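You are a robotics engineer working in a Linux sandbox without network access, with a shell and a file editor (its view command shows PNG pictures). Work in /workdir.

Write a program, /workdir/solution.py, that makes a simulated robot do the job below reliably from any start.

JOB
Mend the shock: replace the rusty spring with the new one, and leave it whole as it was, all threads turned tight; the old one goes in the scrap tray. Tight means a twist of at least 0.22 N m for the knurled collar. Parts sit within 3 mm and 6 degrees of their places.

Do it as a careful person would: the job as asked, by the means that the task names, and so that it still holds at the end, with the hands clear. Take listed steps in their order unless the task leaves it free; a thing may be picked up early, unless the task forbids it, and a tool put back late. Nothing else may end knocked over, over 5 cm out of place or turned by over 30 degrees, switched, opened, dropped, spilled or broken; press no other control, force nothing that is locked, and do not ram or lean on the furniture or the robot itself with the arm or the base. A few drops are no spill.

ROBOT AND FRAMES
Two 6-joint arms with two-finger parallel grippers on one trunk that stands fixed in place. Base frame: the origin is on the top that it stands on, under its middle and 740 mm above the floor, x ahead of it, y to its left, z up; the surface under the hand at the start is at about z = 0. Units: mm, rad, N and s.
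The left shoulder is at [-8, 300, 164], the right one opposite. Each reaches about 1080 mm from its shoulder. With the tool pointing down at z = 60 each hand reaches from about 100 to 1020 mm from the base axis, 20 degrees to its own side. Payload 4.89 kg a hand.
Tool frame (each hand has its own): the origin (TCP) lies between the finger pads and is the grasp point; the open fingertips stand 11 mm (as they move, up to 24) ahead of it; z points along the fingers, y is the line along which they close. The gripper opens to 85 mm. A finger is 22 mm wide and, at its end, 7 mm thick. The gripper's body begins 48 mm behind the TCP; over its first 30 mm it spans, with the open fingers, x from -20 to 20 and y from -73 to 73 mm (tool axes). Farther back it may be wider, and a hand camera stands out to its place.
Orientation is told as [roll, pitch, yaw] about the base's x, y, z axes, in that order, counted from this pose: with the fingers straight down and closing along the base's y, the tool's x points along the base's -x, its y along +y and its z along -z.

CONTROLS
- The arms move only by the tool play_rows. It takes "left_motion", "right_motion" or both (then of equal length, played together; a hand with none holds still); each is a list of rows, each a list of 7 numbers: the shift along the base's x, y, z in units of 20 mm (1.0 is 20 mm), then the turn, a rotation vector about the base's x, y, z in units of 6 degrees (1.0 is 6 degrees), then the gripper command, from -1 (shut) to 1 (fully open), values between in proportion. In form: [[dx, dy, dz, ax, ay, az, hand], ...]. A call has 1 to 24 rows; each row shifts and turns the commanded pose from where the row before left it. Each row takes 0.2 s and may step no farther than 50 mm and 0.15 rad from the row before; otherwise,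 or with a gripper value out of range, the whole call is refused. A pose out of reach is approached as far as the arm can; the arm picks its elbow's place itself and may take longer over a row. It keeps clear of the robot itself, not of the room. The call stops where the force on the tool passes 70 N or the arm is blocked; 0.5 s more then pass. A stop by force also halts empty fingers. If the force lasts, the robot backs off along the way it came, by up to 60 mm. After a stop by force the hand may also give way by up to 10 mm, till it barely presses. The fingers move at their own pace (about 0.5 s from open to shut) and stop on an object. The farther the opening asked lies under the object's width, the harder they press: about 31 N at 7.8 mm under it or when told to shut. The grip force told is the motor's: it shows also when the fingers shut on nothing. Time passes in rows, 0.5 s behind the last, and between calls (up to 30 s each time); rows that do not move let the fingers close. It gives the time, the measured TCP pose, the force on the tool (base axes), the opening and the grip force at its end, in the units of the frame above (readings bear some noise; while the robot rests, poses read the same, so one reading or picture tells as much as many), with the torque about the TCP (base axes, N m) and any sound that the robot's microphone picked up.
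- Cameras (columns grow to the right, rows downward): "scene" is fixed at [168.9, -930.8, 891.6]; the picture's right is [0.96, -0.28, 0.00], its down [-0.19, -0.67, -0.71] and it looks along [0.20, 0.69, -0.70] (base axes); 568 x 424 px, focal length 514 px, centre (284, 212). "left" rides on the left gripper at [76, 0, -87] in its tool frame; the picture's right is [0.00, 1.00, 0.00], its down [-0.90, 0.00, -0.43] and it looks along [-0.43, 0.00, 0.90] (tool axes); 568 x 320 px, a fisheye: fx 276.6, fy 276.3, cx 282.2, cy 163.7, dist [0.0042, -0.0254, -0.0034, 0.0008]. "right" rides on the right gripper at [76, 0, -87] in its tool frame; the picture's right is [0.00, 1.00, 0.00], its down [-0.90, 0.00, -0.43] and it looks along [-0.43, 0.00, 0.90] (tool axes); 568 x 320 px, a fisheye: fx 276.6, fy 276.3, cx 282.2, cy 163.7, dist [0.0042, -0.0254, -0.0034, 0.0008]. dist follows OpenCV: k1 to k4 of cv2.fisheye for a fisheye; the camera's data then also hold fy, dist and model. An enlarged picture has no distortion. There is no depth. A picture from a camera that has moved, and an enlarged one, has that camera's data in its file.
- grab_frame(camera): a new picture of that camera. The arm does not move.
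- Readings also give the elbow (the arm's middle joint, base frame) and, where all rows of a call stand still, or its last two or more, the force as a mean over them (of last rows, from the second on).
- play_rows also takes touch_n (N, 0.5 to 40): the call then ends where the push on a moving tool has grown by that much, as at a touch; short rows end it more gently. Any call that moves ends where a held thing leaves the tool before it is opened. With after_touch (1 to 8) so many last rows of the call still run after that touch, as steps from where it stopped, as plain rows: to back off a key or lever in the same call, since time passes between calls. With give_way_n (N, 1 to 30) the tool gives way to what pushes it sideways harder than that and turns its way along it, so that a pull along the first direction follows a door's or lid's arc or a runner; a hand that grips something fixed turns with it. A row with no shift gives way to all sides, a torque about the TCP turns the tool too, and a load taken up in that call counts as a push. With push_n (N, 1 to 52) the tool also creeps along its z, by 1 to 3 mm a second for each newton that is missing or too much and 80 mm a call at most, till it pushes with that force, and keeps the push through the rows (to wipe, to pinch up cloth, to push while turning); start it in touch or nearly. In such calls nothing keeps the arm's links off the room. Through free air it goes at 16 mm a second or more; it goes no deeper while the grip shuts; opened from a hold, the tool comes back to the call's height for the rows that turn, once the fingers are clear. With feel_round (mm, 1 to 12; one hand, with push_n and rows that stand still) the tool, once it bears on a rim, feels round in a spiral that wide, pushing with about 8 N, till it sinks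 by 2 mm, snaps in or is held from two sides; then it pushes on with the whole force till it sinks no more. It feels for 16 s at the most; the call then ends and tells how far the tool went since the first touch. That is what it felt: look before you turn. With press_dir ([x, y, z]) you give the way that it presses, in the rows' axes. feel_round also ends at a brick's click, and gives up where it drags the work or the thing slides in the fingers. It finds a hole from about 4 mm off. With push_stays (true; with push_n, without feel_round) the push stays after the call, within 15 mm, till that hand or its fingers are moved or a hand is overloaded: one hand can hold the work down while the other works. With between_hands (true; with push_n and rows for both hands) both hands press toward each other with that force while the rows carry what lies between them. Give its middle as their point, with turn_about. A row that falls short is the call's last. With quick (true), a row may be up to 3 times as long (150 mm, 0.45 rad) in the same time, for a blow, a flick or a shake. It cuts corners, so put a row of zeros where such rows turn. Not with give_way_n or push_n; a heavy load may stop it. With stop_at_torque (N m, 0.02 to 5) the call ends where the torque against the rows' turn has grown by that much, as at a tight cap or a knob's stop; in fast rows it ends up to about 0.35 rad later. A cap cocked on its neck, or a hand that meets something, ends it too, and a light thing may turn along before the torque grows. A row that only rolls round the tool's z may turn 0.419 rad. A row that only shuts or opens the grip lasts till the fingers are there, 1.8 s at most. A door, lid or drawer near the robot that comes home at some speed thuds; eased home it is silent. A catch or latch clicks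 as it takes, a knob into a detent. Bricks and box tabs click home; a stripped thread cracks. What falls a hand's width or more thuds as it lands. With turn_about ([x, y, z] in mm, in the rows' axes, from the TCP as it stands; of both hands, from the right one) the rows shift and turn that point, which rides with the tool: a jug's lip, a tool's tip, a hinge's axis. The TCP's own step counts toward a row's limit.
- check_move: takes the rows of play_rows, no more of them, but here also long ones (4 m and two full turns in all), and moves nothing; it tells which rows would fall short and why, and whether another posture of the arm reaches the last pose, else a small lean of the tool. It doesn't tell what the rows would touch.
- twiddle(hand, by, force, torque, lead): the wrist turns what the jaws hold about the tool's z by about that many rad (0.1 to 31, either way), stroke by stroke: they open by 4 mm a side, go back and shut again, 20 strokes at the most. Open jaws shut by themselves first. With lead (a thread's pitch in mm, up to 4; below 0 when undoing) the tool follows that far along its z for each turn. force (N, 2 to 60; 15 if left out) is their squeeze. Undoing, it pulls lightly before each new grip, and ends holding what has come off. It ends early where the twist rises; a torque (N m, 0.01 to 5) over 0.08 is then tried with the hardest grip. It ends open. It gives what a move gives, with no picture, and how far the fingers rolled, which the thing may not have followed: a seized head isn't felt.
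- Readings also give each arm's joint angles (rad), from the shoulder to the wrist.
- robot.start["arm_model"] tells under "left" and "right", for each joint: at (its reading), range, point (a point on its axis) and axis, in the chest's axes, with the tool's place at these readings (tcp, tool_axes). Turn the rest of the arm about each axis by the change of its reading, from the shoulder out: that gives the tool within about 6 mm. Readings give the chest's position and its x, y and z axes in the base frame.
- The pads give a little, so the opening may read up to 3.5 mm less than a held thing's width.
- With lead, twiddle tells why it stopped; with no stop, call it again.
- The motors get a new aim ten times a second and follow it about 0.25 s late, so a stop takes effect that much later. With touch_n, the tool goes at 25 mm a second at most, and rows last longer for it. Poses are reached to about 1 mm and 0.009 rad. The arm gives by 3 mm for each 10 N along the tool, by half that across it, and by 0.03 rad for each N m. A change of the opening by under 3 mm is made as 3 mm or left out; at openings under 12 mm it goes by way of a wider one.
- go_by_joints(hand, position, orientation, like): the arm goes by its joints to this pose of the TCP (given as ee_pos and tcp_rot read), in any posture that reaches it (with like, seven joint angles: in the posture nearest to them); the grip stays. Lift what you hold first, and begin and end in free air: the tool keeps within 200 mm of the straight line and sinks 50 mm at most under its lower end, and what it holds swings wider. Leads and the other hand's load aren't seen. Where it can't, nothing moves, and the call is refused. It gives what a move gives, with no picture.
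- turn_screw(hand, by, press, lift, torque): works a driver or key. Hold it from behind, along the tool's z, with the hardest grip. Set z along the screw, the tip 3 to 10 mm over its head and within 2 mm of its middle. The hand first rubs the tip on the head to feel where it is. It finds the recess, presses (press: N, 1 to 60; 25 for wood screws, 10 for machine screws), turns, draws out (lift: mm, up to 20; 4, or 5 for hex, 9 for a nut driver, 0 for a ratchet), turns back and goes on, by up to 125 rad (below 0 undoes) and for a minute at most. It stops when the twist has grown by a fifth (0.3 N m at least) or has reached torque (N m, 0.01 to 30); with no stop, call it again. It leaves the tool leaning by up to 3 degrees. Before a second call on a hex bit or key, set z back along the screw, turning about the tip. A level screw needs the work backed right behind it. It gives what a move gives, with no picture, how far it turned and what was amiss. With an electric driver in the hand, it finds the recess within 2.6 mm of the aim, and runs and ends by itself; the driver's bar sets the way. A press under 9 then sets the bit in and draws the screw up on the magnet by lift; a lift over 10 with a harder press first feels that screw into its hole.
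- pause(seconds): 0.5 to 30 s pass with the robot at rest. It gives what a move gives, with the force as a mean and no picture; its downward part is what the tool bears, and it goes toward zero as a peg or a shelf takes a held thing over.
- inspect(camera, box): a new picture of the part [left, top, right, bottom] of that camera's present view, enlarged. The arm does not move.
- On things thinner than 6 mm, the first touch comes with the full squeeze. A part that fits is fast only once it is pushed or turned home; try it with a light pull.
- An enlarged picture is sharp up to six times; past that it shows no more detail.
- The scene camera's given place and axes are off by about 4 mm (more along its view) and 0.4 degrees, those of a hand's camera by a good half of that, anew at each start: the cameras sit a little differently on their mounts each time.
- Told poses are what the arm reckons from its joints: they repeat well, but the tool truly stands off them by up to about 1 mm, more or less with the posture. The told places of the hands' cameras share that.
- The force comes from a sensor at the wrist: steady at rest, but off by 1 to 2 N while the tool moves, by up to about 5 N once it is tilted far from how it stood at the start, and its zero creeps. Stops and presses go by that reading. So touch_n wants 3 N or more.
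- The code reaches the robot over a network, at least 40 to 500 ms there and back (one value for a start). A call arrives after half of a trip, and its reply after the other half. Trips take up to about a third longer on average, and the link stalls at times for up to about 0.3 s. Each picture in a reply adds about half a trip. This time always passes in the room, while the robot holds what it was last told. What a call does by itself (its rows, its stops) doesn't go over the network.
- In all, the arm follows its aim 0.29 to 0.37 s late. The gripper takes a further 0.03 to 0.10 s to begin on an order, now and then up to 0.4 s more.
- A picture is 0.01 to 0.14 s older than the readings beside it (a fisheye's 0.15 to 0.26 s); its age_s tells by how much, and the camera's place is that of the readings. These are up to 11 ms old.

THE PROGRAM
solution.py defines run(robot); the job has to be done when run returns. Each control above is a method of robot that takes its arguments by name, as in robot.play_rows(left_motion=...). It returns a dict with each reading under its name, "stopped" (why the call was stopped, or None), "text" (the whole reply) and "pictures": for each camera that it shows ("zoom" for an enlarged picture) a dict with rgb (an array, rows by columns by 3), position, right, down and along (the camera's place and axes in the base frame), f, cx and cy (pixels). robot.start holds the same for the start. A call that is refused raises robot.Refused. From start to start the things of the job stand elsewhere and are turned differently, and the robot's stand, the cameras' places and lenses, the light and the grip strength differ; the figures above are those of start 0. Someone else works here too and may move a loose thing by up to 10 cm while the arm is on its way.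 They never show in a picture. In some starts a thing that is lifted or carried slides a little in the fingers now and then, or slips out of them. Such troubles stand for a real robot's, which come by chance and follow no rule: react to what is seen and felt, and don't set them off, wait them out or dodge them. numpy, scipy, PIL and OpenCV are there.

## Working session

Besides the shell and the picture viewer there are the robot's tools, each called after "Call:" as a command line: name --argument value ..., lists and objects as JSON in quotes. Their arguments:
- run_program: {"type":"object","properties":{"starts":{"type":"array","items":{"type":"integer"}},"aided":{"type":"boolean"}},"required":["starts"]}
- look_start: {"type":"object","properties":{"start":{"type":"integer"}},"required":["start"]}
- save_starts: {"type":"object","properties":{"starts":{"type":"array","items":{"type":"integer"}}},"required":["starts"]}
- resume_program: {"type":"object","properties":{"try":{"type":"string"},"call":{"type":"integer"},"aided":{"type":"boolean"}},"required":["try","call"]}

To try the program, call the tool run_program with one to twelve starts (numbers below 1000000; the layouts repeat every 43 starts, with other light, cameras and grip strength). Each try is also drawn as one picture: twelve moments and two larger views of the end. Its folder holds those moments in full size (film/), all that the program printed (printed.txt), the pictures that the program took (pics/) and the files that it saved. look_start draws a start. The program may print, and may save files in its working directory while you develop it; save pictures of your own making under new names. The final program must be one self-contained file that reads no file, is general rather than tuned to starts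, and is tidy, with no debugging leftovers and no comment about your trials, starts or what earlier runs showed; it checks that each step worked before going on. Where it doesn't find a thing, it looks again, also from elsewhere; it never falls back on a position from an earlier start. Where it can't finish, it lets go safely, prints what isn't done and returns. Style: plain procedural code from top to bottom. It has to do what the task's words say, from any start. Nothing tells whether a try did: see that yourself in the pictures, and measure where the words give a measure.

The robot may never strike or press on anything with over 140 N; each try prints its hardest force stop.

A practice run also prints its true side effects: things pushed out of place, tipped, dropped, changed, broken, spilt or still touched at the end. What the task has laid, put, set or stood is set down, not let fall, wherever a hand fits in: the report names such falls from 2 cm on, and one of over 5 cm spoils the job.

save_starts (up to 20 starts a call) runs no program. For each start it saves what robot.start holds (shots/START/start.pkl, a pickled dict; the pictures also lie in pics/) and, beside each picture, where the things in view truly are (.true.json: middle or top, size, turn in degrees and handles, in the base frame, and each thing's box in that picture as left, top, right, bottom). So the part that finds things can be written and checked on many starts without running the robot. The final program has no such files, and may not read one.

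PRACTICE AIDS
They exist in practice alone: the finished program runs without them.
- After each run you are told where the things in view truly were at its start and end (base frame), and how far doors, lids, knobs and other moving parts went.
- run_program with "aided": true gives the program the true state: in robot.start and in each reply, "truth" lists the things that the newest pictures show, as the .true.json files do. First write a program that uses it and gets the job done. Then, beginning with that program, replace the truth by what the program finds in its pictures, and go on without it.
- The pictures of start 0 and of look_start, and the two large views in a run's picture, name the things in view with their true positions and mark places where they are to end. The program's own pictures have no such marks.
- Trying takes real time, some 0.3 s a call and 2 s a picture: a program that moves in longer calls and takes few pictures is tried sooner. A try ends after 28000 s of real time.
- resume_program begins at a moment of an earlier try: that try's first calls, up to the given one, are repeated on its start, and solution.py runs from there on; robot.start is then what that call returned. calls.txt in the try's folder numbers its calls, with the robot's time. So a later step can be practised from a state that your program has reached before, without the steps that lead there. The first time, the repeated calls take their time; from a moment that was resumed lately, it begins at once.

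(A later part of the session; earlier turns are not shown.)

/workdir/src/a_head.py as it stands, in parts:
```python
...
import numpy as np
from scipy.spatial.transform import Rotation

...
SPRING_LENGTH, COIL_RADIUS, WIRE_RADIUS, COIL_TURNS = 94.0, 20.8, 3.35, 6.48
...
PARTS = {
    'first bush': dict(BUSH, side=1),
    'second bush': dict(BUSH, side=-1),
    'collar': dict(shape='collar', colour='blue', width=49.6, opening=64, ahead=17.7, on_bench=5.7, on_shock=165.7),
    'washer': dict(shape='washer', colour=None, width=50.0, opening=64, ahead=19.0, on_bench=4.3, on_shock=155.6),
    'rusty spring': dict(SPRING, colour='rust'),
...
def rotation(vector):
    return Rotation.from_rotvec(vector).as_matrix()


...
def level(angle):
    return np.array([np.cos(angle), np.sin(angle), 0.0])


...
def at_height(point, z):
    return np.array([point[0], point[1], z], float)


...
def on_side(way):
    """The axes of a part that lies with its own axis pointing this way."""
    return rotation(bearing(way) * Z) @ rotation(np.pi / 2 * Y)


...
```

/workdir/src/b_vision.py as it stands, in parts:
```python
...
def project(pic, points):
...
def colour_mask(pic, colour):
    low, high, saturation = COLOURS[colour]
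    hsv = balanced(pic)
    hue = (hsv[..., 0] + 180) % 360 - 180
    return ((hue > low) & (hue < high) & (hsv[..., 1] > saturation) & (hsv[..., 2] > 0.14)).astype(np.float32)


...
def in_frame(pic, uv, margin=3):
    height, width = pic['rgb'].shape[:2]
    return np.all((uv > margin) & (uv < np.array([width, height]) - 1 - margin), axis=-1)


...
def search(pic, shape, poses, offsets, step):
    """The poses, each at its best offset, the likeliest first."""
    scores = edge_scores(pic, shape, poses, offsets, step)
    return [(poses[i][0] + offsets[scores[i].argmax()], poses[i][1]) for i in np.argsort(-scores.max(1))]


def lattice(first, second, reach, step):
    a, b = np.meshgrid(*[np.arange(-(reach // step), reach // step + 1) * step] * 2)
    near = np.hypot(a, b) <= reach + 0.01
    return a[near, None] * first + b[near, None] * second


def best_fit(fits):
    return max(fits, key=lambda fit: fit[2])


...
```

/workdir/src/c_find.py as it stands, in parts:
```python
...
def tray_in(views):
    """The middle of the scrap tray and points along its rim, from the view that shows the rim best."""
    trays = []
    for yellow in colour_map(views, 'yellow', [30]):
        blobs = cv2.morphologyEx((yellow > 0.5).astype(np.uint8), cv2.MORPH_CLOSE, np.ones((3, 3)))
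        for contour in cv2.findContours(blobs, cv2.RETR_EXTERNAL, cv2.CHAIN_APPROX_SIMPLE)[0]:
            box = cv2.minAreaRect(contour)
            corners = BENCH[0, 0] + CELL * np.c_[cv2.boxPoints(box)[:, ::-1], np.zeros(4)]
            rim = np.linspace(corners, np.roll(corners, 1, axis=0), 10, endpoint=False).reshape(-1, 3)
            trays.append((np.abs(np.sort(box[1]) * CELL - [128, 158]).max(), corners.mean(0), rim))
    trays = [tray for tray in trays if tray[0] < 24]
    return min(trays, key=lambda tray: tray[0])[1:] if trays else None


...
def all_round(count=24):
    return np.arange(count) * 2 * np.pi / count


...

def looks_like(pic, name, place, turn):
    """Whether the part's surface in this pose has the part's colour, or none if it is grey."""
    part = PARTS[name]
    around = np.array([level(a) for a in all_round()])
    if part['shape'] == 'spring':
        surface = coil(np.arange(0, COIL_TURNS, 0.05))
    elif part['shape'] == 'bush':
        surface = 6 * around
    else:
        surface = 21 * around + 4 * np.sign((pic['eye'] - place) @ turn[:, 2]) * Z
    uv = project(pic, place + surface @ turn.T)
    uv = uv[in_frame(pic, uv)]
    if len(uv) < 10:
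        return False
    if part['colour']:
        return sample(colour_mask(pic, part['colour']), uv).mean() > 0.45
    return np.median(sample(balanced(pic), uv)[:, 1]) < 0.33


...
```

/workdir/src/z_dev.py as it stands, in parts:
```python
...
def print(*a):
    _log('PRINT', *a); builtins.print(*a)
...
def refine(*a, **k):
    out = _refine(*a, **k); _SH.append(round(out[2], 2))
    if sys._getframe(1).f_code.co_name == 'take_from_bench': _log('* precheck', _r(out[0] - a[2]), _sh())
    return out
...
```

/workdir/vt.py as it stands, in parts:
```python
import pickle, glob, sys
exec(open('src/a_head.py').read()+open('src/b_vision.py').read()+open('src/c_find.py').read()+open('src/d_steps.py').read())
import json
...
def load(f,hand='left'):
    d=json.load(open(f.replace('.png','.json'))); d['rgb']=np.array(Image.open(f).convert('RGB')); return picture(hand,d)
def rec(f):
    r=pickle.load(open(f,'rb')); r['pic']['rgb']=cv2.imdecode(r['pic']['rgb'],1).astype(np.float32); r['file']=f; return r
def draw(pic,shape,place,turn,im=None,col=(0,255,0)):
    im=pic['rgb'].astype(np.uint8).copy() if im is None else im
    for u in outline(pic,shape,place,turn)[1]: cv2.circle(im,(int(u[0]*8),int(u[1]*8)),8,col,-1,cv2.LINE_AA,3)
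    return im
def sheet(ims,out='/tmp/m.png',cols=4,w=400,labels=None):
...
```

```bash
cd /workdir && grep -v '^  #' runs/020_start0/log.txt | cut -c1-250 | head -120
```

```text
STEP make room for the left arm call 0 t 0.0
STEP find the shock and the scrap tray call 5 t 12.4
* tray_in [428.0, 128.0, 0.0] true [] cpu 0.1
* shock_guesses [[348.0, -140.0, 0.0], [340.0, -80.0, 0.0], [340.0, -200.0, 0.0]] cpu 0.2
* fit_shock [349.6, -150.3, 194.2] ax [0.0, 0.0, 1.0] ph 179 0.88 [0.86, 0.87, 0.88] cpu 0.3
* fit_shock [350.5, -150.8, 194.2] ax [0.0, 0.0, 1.0] ph -179 0.91 [0.91] cpu 0.1
* fit_shock [349.8, -150.3, 193.5] ax [0.0, 0.0, 1.0] ph 179 0.94 [0.94] cpu 0.1
* fit_shock [349.3, -150.7, 193.8] ax [0.0, 0.0, 1.0] ph 179 0.90 [0.9] cpu 0.1
* fit_shock [349.7, -151.3, 194.0] ax [0.0, 0.0, 1.0] ph -179 0.92 [0.92] cpu 0.1
* measure_shock True shock [349.83, -150.77, 195.0] yaw 0.001 mount [0.0, 0.98, -0.76] true [([350.0, -150.0, 166.0], -90.0, 0)] cpu 0.7
* map_bench  cpu 0.0
* colour_guesses new spring [[252.0, -208.0, 0.0], [248.0, -268.0, 0.0], [256.0, -148.0, 0.0]] cpu 0.2
STEP find the new spring call 28 t 36.0
* clearest new spring left [252.0, -208.0, 165.0] yaw 0 pitch 0.00 crowd 0 from look_for cpu 0.1
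* fit_resting look_for new spring [249.5, -208.8, 47.3] ax [0.0, 0.0, 1.0] ph -97 0.86 [0.84, 0.69, 0.62, 0.57, 0.59, 0.71, 0.85, 0.86] true [([249.0, -208.0, 48.0], 82.0, 0)] cpu 1.4
STEP pull out the first bush call 31 t 41.1
* check_hold first bush inhand [-7.4, -0.0, 18.7] ax [-1.0, -0.001, -0.014] ph 171 world [349.8, -117.1, 236.5] [0.9] true [([350.0, -119.0, 238.0], 93.0, 90), ([350.0, -161.0, 195.0], 90.0, 90)] cpu 0.1
* clearest first bush left [278.9, -10.9, 28.1] yaw -45 pitch 0.01 crowd 0 from set_down cpu 0.1
STEP pull out the second bush call 47 t 71.3
* check_hold second bush inhand [-6.0, 0.0, 18.3] ax [-1.0, 0.007, -0.017] ph 180 world [350.2, -183.8, 236.5] [0.96] true [([284.0, -17.0, 10.0], -135.0, 90), ([350.0, -181.0, 238.0], 55.0, 90)] cpu 0.0
* clearest second bush left [476.0, -72.0, 27.7] yaw -45 pitch 0.02 crowd 0 from set_down cpu 0.1
STEP take off the collar call 63 t 103.8
* check_hold collar inhand [-0.4, 0.0, 18.5] ax [0.005, 0.0, -1.0] ph -76 world [349.7, -149.8, 237.2] [0.94] true [([350.0, -150.0, 238.0], -163.0, 0)] cpu 0.0
* clearest collar left [207.8, -63.7, 24.2] yaw -59 pitch 0.00 crowd 0 from set_down cpu 0.1
STEP lift off the washer call 120 t 224.1
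* check_hold washer inhand [-0.6, -0.0, 20.1] ax [0.023, 0.002, -1.0] ph 179 world [351.1, -150.5, 234.7] [0.81] true [([351.0, -151.0, 236.0], -90.0, 0)] cpu 0.0
* clearest washer left [207.9, 40.1, 24.4] yaw -45 pitch 0.02 crowd 0 from set_down cpu 0.1
STEP see how the rusty spring is turned call 137 t 253.2
* look_on_shock rusty spring [350.6, -152.2, 103.9] ax [0.0, 0.0, 1.0] ph 91 [0.66, 0.67, 0.6, 0.53, 0.59, 0.62, 0.59, 0.69] true [([350.0, -150.0, 104.0], -90.0, 0)] cpu 1.3
STEP put the rusty spring in the scrap tray call 140 t 256.9
* tray_in [430.0, 130.0, 0.0] true [([430.0, 130.0, 18.0], -90.0, 0)] cpu 0.0
* check_hold rusty spring inhand [0.2, -0.0, 57.8] ax [0.001, -0.002, -1.0] ph 88 world [428.1, 127.7, 287.5] [0.83] true [([428.0, 128.0, 287.0], -116.0, 0)] cpu 0.1
* clearest rusty spring left [430.3, 129.9, 109.3] yaw -15 pitch 0.00 crowd 0 from set_down cpu 0.0
* clearest rusty spring left [431.1, 129.7, 165.0] yaw 0 pitch 0.00 crowd 0 from look_for cpu 0.1
* fit_resting look_for rusty spring [430.6, 128.9, 52.2] ax [0.0, 0.0, 1.0] ph 73 0.75 [0.75, 0.68, 0.52, 0.46, 0.56, 0.62, 0.68, 0.79] true [([431.0, 130.0, 52.0], -110.0, 0)] cpu 2.4
* tray_in [432.0, 128.0, 0.0] true [([430.0, 130.0, 18.0], -90.0, 0)] cpu 0.0
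PRINT Trying to put the rusty spring in the scrap tray: the rusty spring is not in the tray.
* clearest rusty spring left [430.6, 128.9, 165.0] yaw -30 pitch 0.00 crowd 0 from look_for cpu 0.1
* fit_resting look_for rusty spring [430.9, 128.9, 52.4] ax [-0.001, 0.0, 1.0] ph 74 0.74 [0.73, 0.56, 0.47, 0.42, 0.56, 0.65, 0.74, 0.75] true [([431.0, 130.0, 52.0], -110.0, 0)] cpu 2.5
* tray_in [432.0, 128.0, 0.0] true [([430.0, 130.0, 18.0], -90.0, 0)] cpu 0.0
* clearest rusty spring left [430.9, 128.9, 165.0] yaw -30 pitch 0.00 crowd 0 from look_for cpu 0.1
* fit_resting look_for rusty spring [430.8, 128.9, 52.3] ax [0.002, -0.003, 1.0] ph 74 0.75 [0.73, 0.57, 0.46, 0.42, 0.58, 0.66, 0.75, 0.77] true [([431.0, 130.0, 52.0], -110.0, 0)] cpu 2.4
* clearest rusty spring left [430.8, 128.9, 110.3] yaw -15 pitch 0.00 crowd 0 from take_from_bench cpu 0.2
* precheck [0.1, -0.0, 0.0] [0.77]
PRINT Trying to put the rusty spring in the scrap tray: the rusty spring slipped out of the fingers.
* colour_guesses rusty spring [[372.0, 68.0, 0.0], [420.0, 104.0, 0.0]] cpu 0.2
* clearest rusty spring left [372.0, 68.0, 165.0] yaw 30 pitch 0.00 crowd 0 from look_for cpu 0.1
* fit_resting look_for rusty spring [359.1, 53.6, 47.5] ax [0.0, 0.0, 1.0] ph 59 0.26 [0.22, 0.27, 0.22, 0.26, 0.24, 0.24, 0.23, 0.23] true [([378.0, 69.0, 45.0], -69.0, 65)] cpu 1.8
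* clearest rusty spring left [420.0, 104.0, 165.0] yaw -30 pitch 0.00 crowd 0 from look_for cpu 0.1
* fit_resting look_for rusty spring [403.2, 79.2, 24.4] ax [0.557, 0.831, -0.0] ph -33 0.25 [0.25, 0.27, 0.25, 0.27, 0.23, 0.25, 0.22, 0.21] true [([378.0, 69.0, 45.0], -69.0, 65)] cpu 1.8
* colour_guesses rusty spring [[388.0, 72.0, 0.0], [756.0, 240.0, 0.0], [340.0, 36.0, 0.0]] cpu 0.2
* clearest rusty spring left [388.0, 72.0, 165.0] yaw -30 pitch 0.00 crowd 0 from look_for cpu 0.1
* fit_resting look_for rusty spring [388.6, 65.3, 24.4] ax [0.724, 0.69, -0.0] ph -46 0.32 [0.32, 0.29, 0.25, 0.33, 0.25, 0.32, 0.28, 0.34] true [([378.0, 69.0, 45.0], -69.0, 65)] cpu 1.8
* clearest rusty spring left [756.0, 240.0, 165.0] yaw -30 pitch 0.00 crowd 0 from look_for cpu 0.1
* fit_resting look_for rusty spring [766.0, 242.1, 47.5] ax [0.0, 0.0, 1.0] ph -151 0.16 [0.11, 0.18, 0.12, 0.19, 0.15, 0.18, 0.14, 0.18] true [([378.0, 69.0, 45.0], -69.0, 65)] cpu 1.7
* clearest rusty spring left [340.0, 36.0, 165.0] yaw 0 pitch 0.00 crowd 0 from look_for cpu 0.1
* fit_resting look_for rusty spring [364.0, 56.1, 47.5] ax [0.0, 0.0, 1.0] ph -116 0.25 [0.21, 0.22, 0.16, 0.2, 0.22, 0.21, 0.19, 0.21] true [([378.0, 69.0, 45.0], -69.0, 65)] cpu 1.8
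PRINT Trying to put the rusty spring in the scrap tray: the rusty spring was not found.
* colour_guesses rusty spring [[384.0, 72.0, 0.0], [756.0, 236.0, 0.0], [348.0, 24.0, 0.0], [420.0, 120.0, 0.0]] cpu 0.2
* clearest rusty spring left [384.0, 72.0, 165.0] yaw -30 pitch 0.00 crowd 0 from look_for cpu 0.1
* fit_resting look_for rusty spring [383.7, 56.4, 24.4] ax [0.744, 0.668, -0.008] ph -46 0.32 [0.21, 0.27, 0.3, 0.29, 0.32, 0.32, 0.29, 0.31] true [([378.0, 69.0, 45.0], -69.0, 65)] cpu 1.7
* clearest rusty spring left [756.0, 236.0, 165.0] yaw -30 pitch 0.00 crowd 0 from look_for cpu 0.1
* fit_resting look_for rusty spring [762.3, 243.4, 47.5] ax [0.0, 0.0, 1.0] ph -57 0.16 [0.13, 0.17, 0.13, 0.16, 0.11, 0.17, 0.13, 0.17] true [([378.0, 69.0, 45.0], -69.0, 65)] cpu 1.7
* clearest rusty spring left [348.0, 24.0, 165.0] yaw 30 pitch 0.00 crowd 0 from look_for cpu 0.1
* fit_resting look_for rusty spring [363.9, 53.5, 47.5] ax [0.0, 0.0, 1.0] ph -37 0.32 [0.16, 0.21, 0.2, 0.22, 0.16, 0.21, 0.19, 0.17] true [([378.0, 69.0, 45.0], -69.0, 65)] cpu 1.6
* clearest rusty spring left [420.0, 120.0, 165.0] yaw -30 pitch 0.00 crowd 0 from look_for cpu 0.1
* fit_resting look_for rusty spring [403.0, 89.7, 24.4] ax [0.548, 0.837, 0.001] ph 146 0.22 [0.22, 0.25, 0.17, 0.24, 0.2, 0.19, 0.17, 0.17] true [([378.0, 69.0, 45.0], -69.0, 65)] cpu 1.7
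* colour_guesses rusty spring [[372.0, 72.0, 0.0], [756.0, 216.0, 0.0], [420.0, 108.0, 0.0], [336.0, 24.0, 0.0]] cpu 0.2
* clearest rusty spring left [372.0, 72.0, 165.0] yaw 30 pitch 0.00 crowd 0 from look_for cpu 0.1
* fit_resting look_for rusty spring [358.3, 54.3, 47.5] ax [0.0, 0.0, 1.0] ph -90 0.25 [0.2, 0.25, 0.24, 0.23, 0.25, 0.25, 0.21, 0.25] true [([378.0, 69.0, 45.0], -69.0, 65)] cpu 1.7
* clearest rusty spring left [756.0, 216.0, 165.0] yaw -30 pitch 0.00 crowd 0 from look_for cpu 0.1
* fit_resting look_for rusty spring [760.0, 243.8, 47.5] ax [0.0, 0.0, 1.0] ph 149 0.15 [0.13, 0.15, 0.11, 0.12, 0.11, 0.17, 0.12, 0.14] true [([378.0, 69.0, 45.0], -69.0, 65)] cpu 1.8
* clearest rusty spring left [420.0, 108.0, 165.0] yaw -30 pitch 0.00 crowd 0 from look_for cpu 0.1
* fit_resting look_for rusty spring [400.2, 81.4, 24.4] ax [0.541, 0.841, -0.001] ph -32 0.24 [0.24, 0.27, 0.25, 0.24, 0.22, 0.22, 0.2, 0.28] true [([378.0, 69.0, 45.0], -69.0, 65)] cpu 1.6
* clearest rusty spring left [336.0, 24.0, 165.0] yaw 30 pitch 0.00 crowd 0 from look_for cpu 0.1
* fit_resting look_for rusty spring [358.9, 49.5, 47.5] ax [0.0, 0.0, 1.0] ph 23 0.30 [0.17, 0.19, 0.19, 0.2, 0.19, 0.19, 0.15, 0.17] true [([378.0, 69.0, 45.0], -69.0, 65)] cpu 1.7
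PRINT Trying to put the rusty spring in the scrap tray: the rusty spring was not found.
* colour_guesses rusty spring [[392.0, 76.0, 0.0], [756.0, 240.0, 0.0], [344.0, 40.0, 0.0]] cpu 0.2
* clearest rusty spring left [392.0, 76.0, 165.0] yaw -30 pitch 0.00 crowd 0 from look_for cpu 0.1
* fit_resting look_for rusty spring [381.7, 62.7, 24.4] ax [0.712, 0.702, 0.001] ph 134 0.31 [0.25, 0.3, 0.28, 0.31, 0.31, 0.34, 0.28, 0.28] true [([378.0, 69.0, 45.0], -69.0, 65)] cpu 1.7
* clearest rusty spring left [756.0, 240.0, 165.0] yaw -30 pitch 0.00 crowd 0 from look_for cpu 0.1
* fit_resting look_for rusty spring [765.6, 244.4, 47.5] ax [0.0, 0.0, 1.0] ph -149 0.14 [0.13, 0.16, 0.13, 0.19, 0.14, 0.18, 0.11, 0.17] true [([378.0, 69.0, 45.0], -69.0, 65)] cpu 1.6
* clearest rusty spring left [344.0, 40.0, 165.0] yaw -30 pitch 0.00 crowd 0 from look_for cpu 0.1
* fit_resting look_for rusty spring [371.8, 54.2, 24.4] ax [0.71, 0.704, -0.0] ph -45 0.23 [0.23, 0.22, 0.17, 0.24, 0.2, 0.29, 0.2, 0.22] true [([378.0, 69.0, 45.0], -69.0, 65)] cpu 1.6
* colour_guesses rusty spring [[384.0, 72.0, 0.0], [756.0, 240.0, 0.0], [348.0, 24.0, 0.0], [420.0, 120.0, 0.0]] cpu 0.2
* clearest rusty spring left [384.0, 72.0, 165.0] yaw -30 pitch 0.00 crowd 0 from look_for cpu 0.1
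* fit_resting look_for rusty spring [378.7, 60.7, 24.4] ax [0.483, 0.876, -0.002] ph -28 0.30 [0.29, 0.32, 0.27, 0.33, 0.29, 0.3, 0.3, 0.31] true [([378.0, 69.0, 45.0], -69.0, 65)] cpu 1.5
* clearest rusty spring left [756.0, 240.0, 165.0] yaw -30 pitch 0.00 crowd 0 from look_for cpu 0.1
* fit_resting look_for rusty spring [767.9, 243.3, 24.4] ax [0.971, 0.24, 0.0] ph -76 0.15 [0.15, 0.18, 0.15, 0.16, 0.13, 0.16, 0.14, 0.15] true [([378.0, 69.0, 45.0], -69.0, 65)] cpu 1.6
* clearest rusty spring left [348.0, 24.0, 165.0] yaw -30 pitch 0.00 crowd 0 from look_for cpu 0.1
* fit_resting look_for rusty spring [368.0, 48.5, 24.4] ax [0.718, 0.696, -0.004] ph 135 0.21 [0.21, 0.24, 0.17, 0.2, 0.2, 0.22, 0.19, 0.19] true [([378.0, 69.0, 45.0], -69.0, 65)] cpu 1.6
* clearest rusty spring left [420.0, 120.0, 165.0] yaw -30 pitch 0.00 crowd 0 from look_for cpu 0.1
* fit_resting look_for rusty spring [402.2, 89.4, 47.5] ax [0.0, 0.0, 1.0] ph 146 0.12 [0.2, 0.22, 0.16, 0.19, 0.19, 0.21, 0.16, 0.15] true [([378.0, 69.0, 45.0], -69.0, 65)] cpu 1.6
PRINT Trying to put the rusty spring in the scrap tray: the rusty spring was not found.
* colour_guesses rusty spring [[384.0, 72.0, 0.0], [756.0, 212.0, 0.0], [336.0, 36.0, 0.0], [420.0, 120.0, 0.0]] cpu 0.2
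* clearest rusty spring left [384.0, 72.0, 165.0] yaw -30 pitch 0.00 crowd 0 from look_for cpu 0.1
* fit_resting look_for rusty spring [378.9, 60.8, 24.4] ax [0.489, 0.872, -0.001] ph -29 0.33 [0.31, 0.34, 0.33, 0.32, 0.28, 0.33, 0.29, 0.3] true [([378.0, 69.0, 45.0], -69.0, 65)] cpu 1.6
* clearest rusty spring left [756.0, 212.0, 165.0] yaw -30 pitch 0.00 crowd 0 from look_for cpu 0.1
* fit_resting look_for rusty spring [759.4, 243.8, 47.5] ax [0.0, 0.0, 1.0] ph 60 0.14 [0.13, 0.16, 0.12, 0.15, 0.11, 0.14, 0.16, 0.13] true [([378.0, 69.0, 45.0], -69.0, 65)] cpu 1.6
* clearest rusty spring left [336.0, 36.0, 165.0] yaw -30 pitch 0.00 crowd 0 from look_for cpu 0.1
* fit_resting look_for rusty spring [365.3, 44.4, 24.4] ax [0.691, 0.723, -0.001] ph 136 0.22 [0.22, 0.22, 0.19, 0.2, 0.19, 0.23, 0.17, 0.16] true [([378.0, 69.0, 45.0], -69.0, 65)] cpu 1.6
* clearest rusty spring left [420.0, 120.0, 165.0] yaw 30 pitch 0.00 crowd 0 from look_for cpu 0.1
* fit_resting look_for rusty spring [402.6, 88.4, 47.5] ax [0.0, 0.0, 1.0] ph -115 0.22 [0.18, 0.22, 0.16, 0.2, 0.22, 0.22, 0.16, 0.2] true [([378.0, 69.0, 45.0], -69.0, 65)] cpu 1.6
* colour_guesses rusty spring [[384.0, 68.0, 0.0], [756.0, 240.0, 0.0], [348.0, 20.0, 0.0], [420.0, 116.0, 0.0]] cpu 0.2
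* clearest rusty spring left [384.0, 68.0, 165.0] yaw -30 pitch 0.00 crowd 0 from look_for cpu 0.1
* fit_resting look_for rusty spring [378.9, 61.6, 24.4] ax [0.5, 0.866, -0.0] ph -30 0.30 [0.28, 0.37, 0.27, 0.32, 0.3, 0.27, 0.28, 0.29] true [([378.0, 69.0, 45.0], -69.0, 65)] cpu 1.6
* clearest rusty spring left [756.0, 240.0, 165.0] yaw -30 pitch 0.00 crowd 0 from look_for cpu 0.1
* fit_resting look_for rusty spring [764.1, 248.0, 47.5] ax [0.0, 0.0, 1.0] ph -148 0.16 [0.13, 0.17, 0.12, 0.17, 0.11, 0.15, 0.11, 0.17] true [([378.0, 69.0, 45.0], -69.0, 65)] cpu 1.6
* clearest rusty spring left [348.0, 20.0, 165.0] yaw -90 pitch 0.00 crowd 0 from look_for cpu 0.1
* fit_resting look_for rusty spring [367.0, 47.6, 24.4] ax [0.727, 0.686, -0.001] ph -46 0.22 [0.22, 0.24, 0.21, 0.18, 0.2, 0.2, 0.21, 0.26] true [([378.0, 69.0, 45.0], -69.0, 65)] cpu 1.6
* clearest rusty spring left [420.0, 116.0, 165.0] yaw 30 pitch 0.00 crowd 0 from look_for cpu 0.1
* fit_resting look_for rusty spring [402.7, 86.1, 47.5] ax [0.0, 0.0, 1.0] ph 121 0.24 [0.16, 0.26, 0.15, 0.2, 0.19, 0.22, 0.17, 0.17] true [([378.0, 69.0, 45.0], -69.0, 65)] cpu 1.7
PRINT Trying to put the rusty spring in the scrap tray: the rusty spring was not found.
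PRINT Not done: put the rusty spring in the scrap tray; fit the new spring; fit the washer; screw the collar tight; push in the first bush; push in the second bush; squeeze the bushes home; see that the rusty spring is still in the tray.
STEP take the hands clear call 370 t 646.4
```

```bash
cd /workdir && grep -v '^  #' runs/020_start22/log.txt | cut -c1-250 | sed -n '1,75p'
```

```text
STEP make room for the left arm call 0 t 0.0
STEP find the shock and the scrap tray call 5 t 12.2
* tray_in [432.0, 130.0, 0.0] true [] cpu 0.1
* shock_guesses [[348.0, -140.0, 0.0], [340.0, -80.0, 0.0]] cpu 0.2
* fit_shock [352.2, -150.1, 195.1] ax [0.0, 0.0, 1.0] ph 0 0.87 [0.86, 0.87, 0.87] cpu 0.3
* fit_shock [349.7, -151.0, 195.6] ax [0.0, 0.0, 1.0] ph 0 0.91 [0.91] cpu 0.1
* fit_shock [351.9, -151.0, 195.1] ax [0.0, 0.0, 1.0] ph 0 0.95 [0.95] cpu 0.1
* fit_shock [352.0, -148.8, 194.4] ax [0.0, 0.0, 1.0] ph 0 0.88 [0.88] cpu 0.1
* fit_shock [349.9, -148.9, 195.0] ax [0.0, 0.0, 1.0] ph 0 0.93 [0.93] cpu 0.1
* measure_shock True shock [350.84, -149.93, 195.0] yaw -0.001 mount [-1.17, -0.88, -0.4] true [([350.0, -150.0, 166.0], -90.0, 0)] cpu 0.7
* map_bench  cpu 0.0
* colour_guesses new spring [[240.0, -384.0, 0.0], [236.0, -444.0, 0.0], [244.0, -324.0, 0.0], [712.0, -268.0, 0.0]] cpu 0.2
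STEP find the new spring call 28 t 38.1
* clearest new spring left [240.0, -326.5, 150.3] yaw -90 pitch -0.50 crowd 0 from look_for cpu 0.0
* fit_resting look_for new spring [237.9, -381.6, 48.3] ax [0.0, 0.0, 1.0] ph -33 0.92 [0.89, 0.46, 0.34, 0.34, 0.36, 0.43, 0.91, 0.9] true [([238.0, -382.0, 48.0], 147.0, 0)] cpu 1.5
STEP pull out the first bush call 33 t 49.6
* check_hold first bush inhand [-6.4, 0.0, 17.6] ax [-1.0, -0.003, -0.025] ph 173 world [351.2, -116.6, 236.9] [0.94] true [([351.0, -119.0, 238.0], 156.0, 90), ([350.0, -161.0, 195.0], 90.0, 90)] cpu 0.1
* clearest first bush left [205.0, -98.9, 27.1] yaw -59 pitch 0.02 crowd 0 from set_down cpu 0.1
STEP pull out the second bush call 50 t 82.1
* check_hold second bush inhand [-6.1, -0.0, 18.0] ax [-1.0, -0.002, -0.022] ph -174 world [351.4, -183.5, 236.9] [0.96] true [([207.0, -107.0, 10.0], -150.0, 90), ([351.0, -181.0, 238.0], 14.0, 90)] cpu 0.1
* clearest second bush left [288.0, -8.0, 27.4] yaw -45 pitch 0.02 crowd 0 from set_down cpu 0.1
STEP take off the collar call 66 t 116.7
* check_hold collar inhand [-1.2, -0.0, 18.3] ax [0.009, 0.005, -1.0] ph -76 world [350.7, -148.7, 236.9] [0.88] true [([351.0, -149.0, 237.0], -141.0, 0)] cpu 0.0
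* clearest collar left [467.1, -55.5, 24.0] yaw -30 pitch 0.01 crowd 0 from set_down cpu 0.1
STEP lift off the washer call 124 t 245.7
* check_hold washer inhand [0.1, 0.0, 20.2] ax [0.015, 0.0, -1.0] ph 179 world [350.8, -149.5, 234.7] [0.83] true [([350.0, -149.0, 235.0], -90.0, 0)] cpu 0.0
* clearest washer left [200.2, -12.3, 24.5] yaw -59 pitch 0.01 crowd 0 from set_down cpu 0.1
STEP see how the rusty spring is turned call 141 t 276.0
* look_on_shock rusty spring [351.2, -150.5, 105.3] ax [0.0, 0.0, 1.0] ph 90 [0.67, 0.61, 0.56, 0.52, 0.66, 0.72, 0.76, 0.72] true [([350.0, -150.0, 104.0], -90.0, 0)] cpu 1.2
STEP put the rusty spring in the scrap tray call 144 t 280.4
* tray_in [432.0, 128.0, 0.0] true [([430.0, 130.0, 18.0], -90.0, 0)] cpu 0.0
* check_hold rusty spring inhand [0.6, 0.0, 57.4] ax [0.002, 0.004, -1.0] ph 89 world [430.9, 130.9, 287.6] [0.85] true [([430.0, 131.0, 287.0], -111.0, 0)] cpu 0.1
* clearest rusty spring left [432.7, 127.8, 108.9] yaw -15 pitch 0.00 crowd 0 from set_down cpu 0.0
* clearest rusty spring left [432.2, 128.5, 165.0] yaw -30 pitch 0.00 crowd 0 from look_for cpu 0.1
* fit_resting look_for rusty spring [432.4, 128.5, 52.4] ax [0.001, 0.002, 1.0] ph 75 0.76 [0.74, 0.63, 0.48, 0.43, 0.54, 0.66, 0.73, 0.77] true [([431.0, 129.0, 52.0], -105.0, 0)] cpu 1.4
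* tray_in [432.0, 130.0, 0.0] true [([430.0, 130.0, 18.0], -90.0, 0)] cpu 0.0
PRINT Trying to put the rusty spring in the scrap tray: the rusty spring is not in the tray.
* clearest rusty spring left [432.4, 128.5, 165.0] yaw 0 pitch 0.00 crowd 0 from look_for cpu 0.1
* fit_resting look_for rusty spring [431.9, 128.6, 52.1] ax [0.0, 0.0, 1.0] ph 75 0.74 [0.7, 0.53, 0.49, 0.44, 0.56, 0.64, 0.73, 0.75] true [([431.0, 129.0, 52.0], -105.0, 0)] cpu 2.4
* tray_in [432.0, 128.0, 0.0] true [([430.0, 130.0, 18.0], -90.0, 0)] cpu 0.0
* clearest rusty spring left [431.9, 128.6, 165.0] yaw 0 pitch 0.00 crowd 0 from look_for cpu 0.1
* fit_resting look_for rusty spring [432.4, 128.4, 52.2] ax [0.003, 0.002, 1.0] ph 75 0.76 [0.71, 0.53, 0.48, 0.42, 0.54, 0.65, 0.73, 0.75] true [([431.0, 129.0, 52.0], -105.0, 0)] cpu 2.5
* clearest rusty spring left [432.4, 128.4, 110.2] yaw -15 pitch 0.00 crowd 0 from take_from_bench cpu 0.2
* precheck [-0.1, 0.1, 0.0] [0.81]
* tray_in [432.0, 130.0, 0.0] true [([430.0, 130.0, 18.0], -90.0, 0)] cpu 0.0
* check_hold rusty spring inhand [-0.1, 0.0, 58.4] ax [0.005, 0.005, -1.0] ph 90 world [431.4, 128.5, 286.6] [0.85] true [([431.0, 128.0, 286.0], -111.0, 0)] cpu 0.1
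* clearest rusty spring left [432.2, 130.0, 109.9] yaw -15 pitch 0.00 crowd 0 from set_down cpu 0.0
* clearest rusty spring left [431.9, 130.6, 165.0] yaw 0 pitch 0.00 crowd 0 from look_for cpu 0.1
* fit_resting look_for rusty spring [432.1, 130.6, 51.9] ax [0.004, 0.001, 1.0] ph 75 0.77 [0.73, 0.55, 0.48, 0.41, 0.57, 0.66, 0.76, 0.78] true [([431.0, 131.0, 52.0], -105.0, 0)] cpu 2.6
* tray_in [432.0, 130.0, 0.0] true [([430.0, 130.0, 18.0], -90.0, 0)] cpu 0.0
PRINT Trying to put the rusty spring in the scrap tray: the rusty spring is not in the tray.
* clearest rusty spring left [432.1, 130.6, 165.0] yaw 30 pitch 0.00 crowd 0 from look_for cpu 0.1
* fit_resting look_for rusty spring [431.9, 130.6, 52.7] ax [-0.002, 0.003, 1.0] ph 75 0.74 [0.71, 0.65, 0.43, 0.4, 0.52, 0.63, 0.7, 0.75] true [([431.0, 131.0, 52.0], -105.0, 0)] cpu 2.6
* tray_in [432.0, 130.0, 0.0] true [([430.0, 130.0, 18.0], -90.0, 0)] cpu 0.0
* clearest rusty spring left [431.9, 130.6, 165.0] yaw 30 pitch 0.00 crowd 0 from look_for cpu 0.1
* fit_resting look_for rusty spring [432.1, 130.6, 52.4] ax [0.0, 0.0, 1.0] ph 74 0.75 [0.71, 0.63, 0.44, 0.42, 0.55, 0.59, 0.69, 0.73] true [([431.0, 131.0, 52.0], -105.0, 0)] cpu 2.5
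* clearest rusty spring left [432.1, 130.6, 110.4] yaw -15 pitch 0.00 crowd 0 from take_from_bench cpu 0.2
* precheck [-0.2, 0.1, 0.0] [0.79]
* tray_in [432.0, 128.0, 0.0] true [([430.0, 130.0, 18.0], -90.0, 0)] cpu 0.0
* check_hold rusty spring inhand [-0.1, 0.0, 58.7] ax [0.001, -0.0, -1.0] ph 90 world [431.9, 130.7, 286.6] [0.85] true [([431.0, 131.0, 286.0], -111.0, 0)] cpu 0.1
* clearest rusty spring left [432.0, 128.0, 110.2] yaw -15 pitch 0.00 crowd 0 from set_down cpu 0.0
* clearest rusty spring left [431.7, 128.1, 165.0] yaw 30 pitch 0.00 crowd 0 from look_for cpu 0.1
* fit_resting look_for rusty spring [432.1, 128.0, 52.3] ax [0.0, 0.0, 1.0] ph 74 0.76 [0.71, 0.66, 0.43, 0.43, 0.53, 0.62, 0.75, 0.77] true [([431.0, 128.0, 52.0], -105.0, 0)] cpu 2.4
* tray_in [432.0, 130.0, 0.0] true [([430.0, 130.0, 18.0], -90.0, 0)] cpu 0.0
PRINT Trying to put the rusty spring in the scrap tray: the rusty spring is not in the tray.
* clearest rusty spring left [432.1, 128.0, 165.0] yaw -59 pitch 0.00 crowd 0 from look_for cpu 0.1
* fit_resting look_for rusty spring [431.8, 128.5, 52.4] ax [0.002, 0.001, 1.0] ph 75 0.75 [0.74, 0.64, 0.48, 0.41, 0.51, 0.56, 0.71, 0.74] true [([431.0, 128.0, 52.0], -105.0, 0)] cpu 2.5
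* tray_in [432.0, 130.0, 0.0] true [([430.0, 130.0, 18.0], -90.0, 0)] cpu 0.0
* clearest rusty spring left [431.8, 128.5, 165.0] yaw -59 pitch 0.00 crowd 0 from look_for cpu 0.1
* fit_resting look_for rusty spring [432.2, 128.1, 52.3] ax [0.0, 0.0, 1.0] ph 76 0.77 [0.67, 0.46, 0.47, 0.35, 0.55, 0.69, 0.74, 0.73] true [([431.0, 128.0, 52.0], -105.0, 0)] cpu 2.4
* clearest rusty spring left [432.2, 128.1, 110.3] yaw -15 pitch 0.00 crowd 0 from take_from_bench cpu 0.2
* precheck [-0.0, 0.1, 0.0] [0.82]
* tray_in [432.0, 128.0, 0.0] true [([430.0, 130.0, 18.0], -90.0, 0)] cpu 0.0
* check_hold rusty spring inhand [0.2, 0.0, 58.7] ax [0.001, -0.0, -1.0] ph 88 world [431.4, 131.1, 286.4] [0.83] true [([431.0, 131.0, 286.0], -111.0, 0)] cpu 0.1
* clearest rusty spring left [432.3, 127.9, 110.2] yaw -15 pitch 0.00 crowd 0 from set_down cpu 0.0
```

```bash
cd /workdir && cat > /tmp/v.py <<'EOF'
exec(open('vt.py').read())
fs=sorted(glob.glob('runs/020_start0/view_*.pkl'))
R=[rec(f) for f in fs]
R=[r for r in R if r['caller']=='look_for'][4:12]
sheet([r['pic']['rgb'] for r in R],labels=[r['file'][-8:-4]+str(np.round(r['locals']['guess'])) for r in R])
m=pickle.load(open('runs/020_start0/maps.pkl','rb')); m2=pickle.load(open('runs/020_start22/maps.pkl','rb'))
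Image.fromarray(np.vstack([np.hstack([(q['bare']*2).clip(0,255)[::-1,::-1],(q['open']).clip(0,255)[::-1,::-1]]) for q in (m,m2)]).astype(np.uint8)).resize((1280,720),0).save('/tmp/maps.png')
EOF
python3 /tmp/v.py; ls runs/020_start0/pics | head -20
```

```text
000_left.json
000_left.png
000_right.json
000_right.png
000_scene.json
000_scene.png
009_left.json
009_left.png
011_left.json
011_left.png
014_left.json
014_left.png
016_left.json
016_left.png
020_zoom.json
020_zoom.png
023_zoom.json
023_zoom.png
027_zoom.json
027_zoom.png
```

View /tmp/m.png

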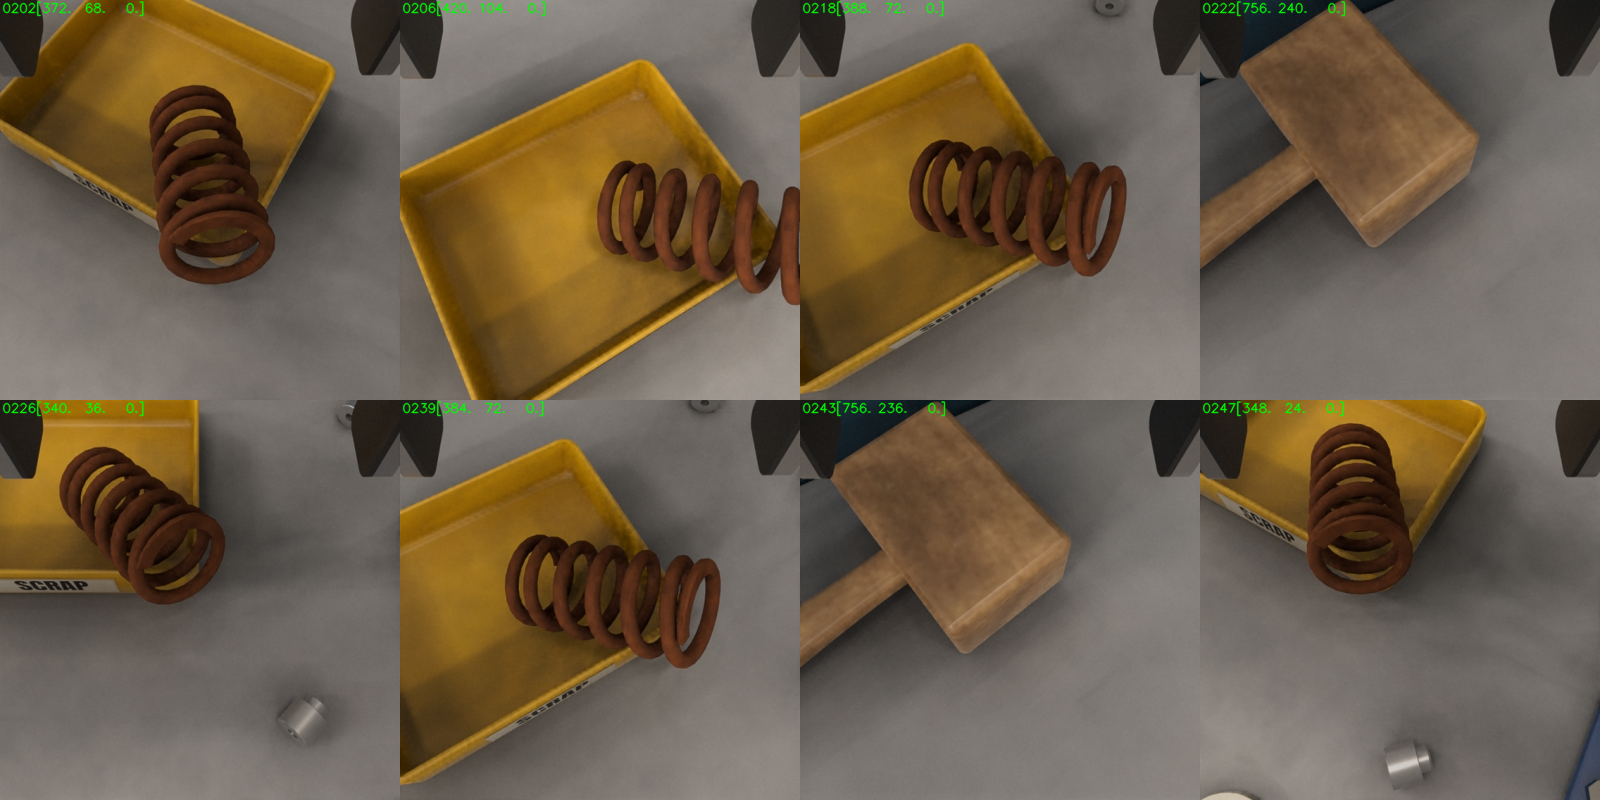

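View /tmp/maps.png

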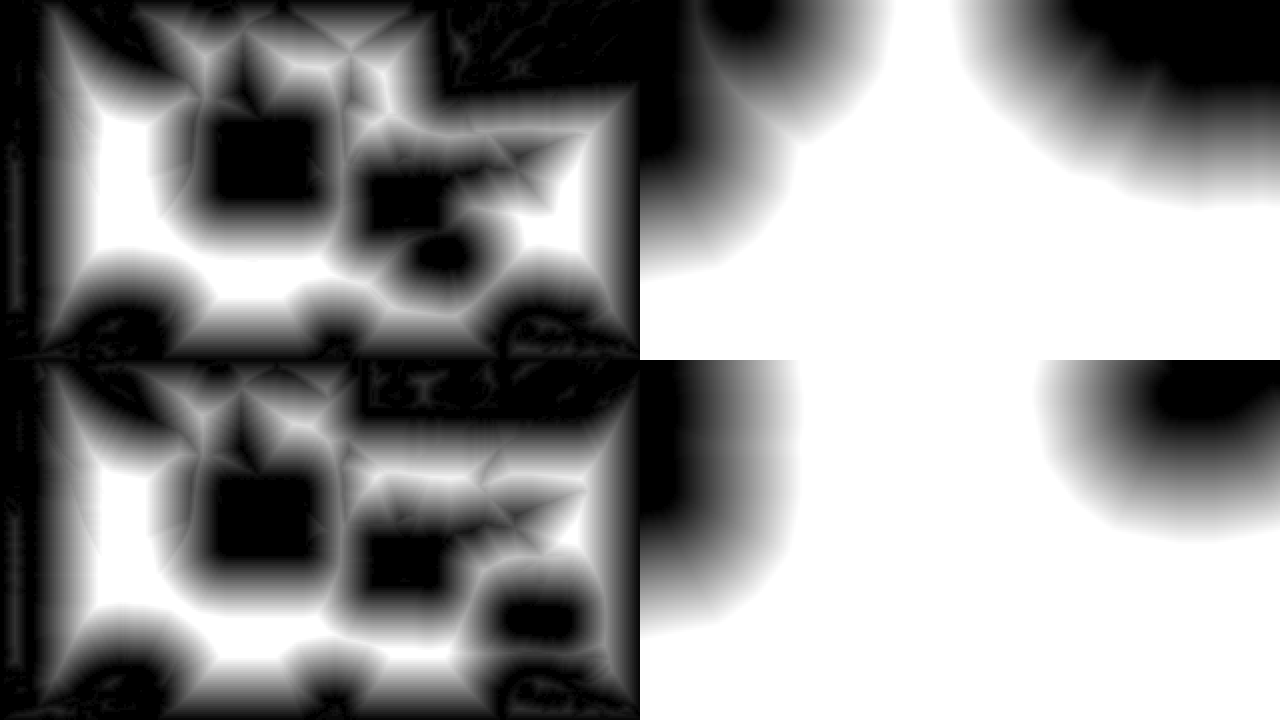

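```bash
cd /workdir && python3 - <<'EOF'
p='src/c_find.py'; s=open(p).read()
s=s.replace("10, endpoint=False).reshape(-1, 3)","10, endpoint=False, axis=1).reshape(-1, 3)")
s=s.replace('''def looks_like(''','''def leaning_stances(pic, name, guess):
    """Poses of a spring at any tilt, as when it leans on something, whose hull fits the largest patch of its colour."""
    mask = cv2.morphologyEx(colour_mask(pic, PARTS[name]['colour']).astype(np.uint8), cv2.MORPH_OPEN, np.ones((7, 7)))
    count, labels, sizes, _ = cv2.connectedComponentsWithStats(cv2.morphologyEx(mask, cv2.MORPH_CLOSE, np.ones((9, 9))))
    if count < 2:
        return []
    pixels = np.argwhere(labels == 1 + sizes[1:, cv2.CC_STAT_AREA].argmax())[:, ::-1]
    ways = np.array([level(a)[:2] for a in all_round(36)])
    outermost = pixels[(pixels @ ways.T).argmax(0)]
    ways, outermost = ways[in_frame(pic, outermost)], outermost[in_frame(pic, outermost)]
    hull = np.array([radius * level(a) + side * z * Z for a in all_round(36) for side in (-1, 1)
                     for radius, z in ((23.3, SPRING_LENGTH / 2), (24.1, SPRING_LENGTH / 2 - 5))])

    def attitude(p):
        return on_side(level(p[3] / 40)) @ rotation(-p[4] / 40 * Y)

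    def miss(p):
        return np.r_[(project(pic, p[:3] + hull @ attitude(p).T) @ ways.T).max(0) - (outermost * ways).sum(1),
                     (p[:3] - at_height(guess, 40)) / 30]

    fits = sorted((least_squares(miss, [guess[0], guess[1], 40, 40 * yaw, 20], loss='soft_l1', f_scale=2, max_nfev=25)
                   for yaw in all_round(6)), key=lambda fit: fit.cost)
    return [(fits[0].x[:3], attitude(fits[0].x) @ rotation(phase * Z)) for phase in all_round(12)]


def looks_like(''')
open(p,'w').write(s)
p='src/a_head.py'; s=open(p).read()
s=s.replace("from scipy.spatial","from scipy.optimize import least_squares\nfrom scipy.spatial")
open(p,'w').write(s)
EOF
cat > /tmp/v.py <<'EOF'
exec(open('vt.py').read())
import time
fs=sorted(glob.glob('runs/020_start0/view_*.pkl'))
R=[rec(f) for f in fs]
R=[r for r in R if r['caller']=='look_for'][:16]
ims=[];L=[]
for r in R:
    pic=r['pic']; name=r['locals']['name']; t0=time.time()
    P=leaning_stances(pic,name,r['locals']['guess'])
    if not P: print('none'); continue
    t1=time.time()-t0
    c=search(pic,'spring',P,lattice(X,Y,5,2.5),2.5)[:4]
    f=best_fit(refine(pic,'spring',p,t,[X,Y,Z],[X,Y,Z],4.0) for p,t in c)
    print(r['file'][-8:-4],P[0][0].round(1),P[0][1][:,2].round(2),'->',f[0].round(1),f[1][:,2].round(2),round(f[2],2),round(t1,2),[t['centre'] for t in r['truth'] if t['name']==name])
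    im=pic['rgb'].copy(); im[...,2]+=120*colour_mask(pic,PARTS[name]['colour']); 
    ims.append(draw(pic,'spring',f[0],f[1],im.clip(0,255).astype(np.uint8))); L.append('%.2f'%f[2])
sheet(ims,labels=L,w=330)
EOF
python3 /tmp/v.py
```

```text
0031 [ 247.8 -208.5   48.3] [-0.02  0.    1.  ] -> [ 249.4 -208.8   47.4] [0. 0. 1.] 0.86 0.09 [[249.0, -208.0, 48.0]]
0162 [430.3 129.1  53.3] [-0.  0.  1.] -> [430.6 128.9  51.4] [0. 0. 1.] 0.78 0.07 [[431.0, 130.0, 52.0]]
0169 [430.6 129.3  53.5] [0.   0.01 1.  ] -> [430.9 128.8  51.6] [ 0. -0.  1.] 0.74 0.08 [[431.0, 130.0, 52.0]]
0175 [430.5 129.3  53.4] [0.   0.01 1.  ] -> [430.8 128.8  52.5] [ 0. -0.  1.] 0.75 0.08 [[431.0, 130.0, 52.0]]
0202 [379.6  68.6  46.5] [-0.7  -0.55  0.46] -> [378.2  68.   46. ] [-0.71 -0.56  0.42] 0.84 0.07 [[378.0, 69.0, 45.0]]
0206 [378.8  67.2  45. ] [-0.72 -0.57  0.4 ] -> [378.9  68.2  46.1] [-0.71 -0.56  0.42] 0.84 0.07 [[378.0, 69.0, 45.0]]
0218 [380.3  67.1  42.4] [ 0.71  0.57 -0.42] -> [378.2  67.8  46.2] [ 0.71  0.56 -0.42] 0.83 0.07 [[378.0, 69.0, 45.0]]
0222 [788.3 238.2  76.3] [0.89 0.35 0.3 ] -> [783.8 241.5  79.9] [0.88 0.36 0.3 ] 0.15 0.09 [[378.0, 69.0, 45.0]]
0226 [378.2  68.6  47.2] [-0.7  -0.54  0.46] -> [373.3  66.6  53.4] [-0.7  -0.51  0.5 ] 0.39 0.07 [[378.0, 69.0, 45.0]]
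0239 [380.1  67.2  42. ] [ 0.71  0.57 -0.41] -> [378.   68.   46.1] [ 0.71  0.56 -0.42] 0.83 0.07 [[378.0, 69.0, 45.0]]
0243 [788.9 235.4  73.1] [0.95 0.24 0.19] -> [782.8 233.8  73.8] [0.96 0.22 0.18] 0.17 0.1 [[378.0, 69.0, 45.0]]
0247 [378.8  68.   47.4] [-0.7  -0.56  0.45] -> [377.8  67.8  46.1] [-0.71 -0.56  0.42] 0.8 0.07 [[378.0, 69.0, 45.0]]
0251 [382.8  65.   24.1] [0.49 0.69 0.53] -> [384.5  64.8  19.2] [0.52 0.7  0.49] 0.25 0.07 [[378.0, 69.0, 45.0]]
0263 [379.7  68.7  45.7] [ 0.7   0.55 -0.46] -> [378.   67.9  46.1] [ 0.71  0.56 -0.42] 0.81 0.07 [[378.0, 69.0, 45.0]]
0267 [790.6 228.9  64. ] [0.95 0.17 0.26] -> [783.4 230.5  66.4] [0.95 0.13 0.28] 0.16 0.09 [[378.0, 69.0, 45.0]]
0271 [389.5  60.1  10.7] [0.46 0.77 0.44] -> [390.2  59.7   8.9] [0.51 0.74 0.44] 0.28 0.07 [[378.0, 69.0, 45.0]]
```

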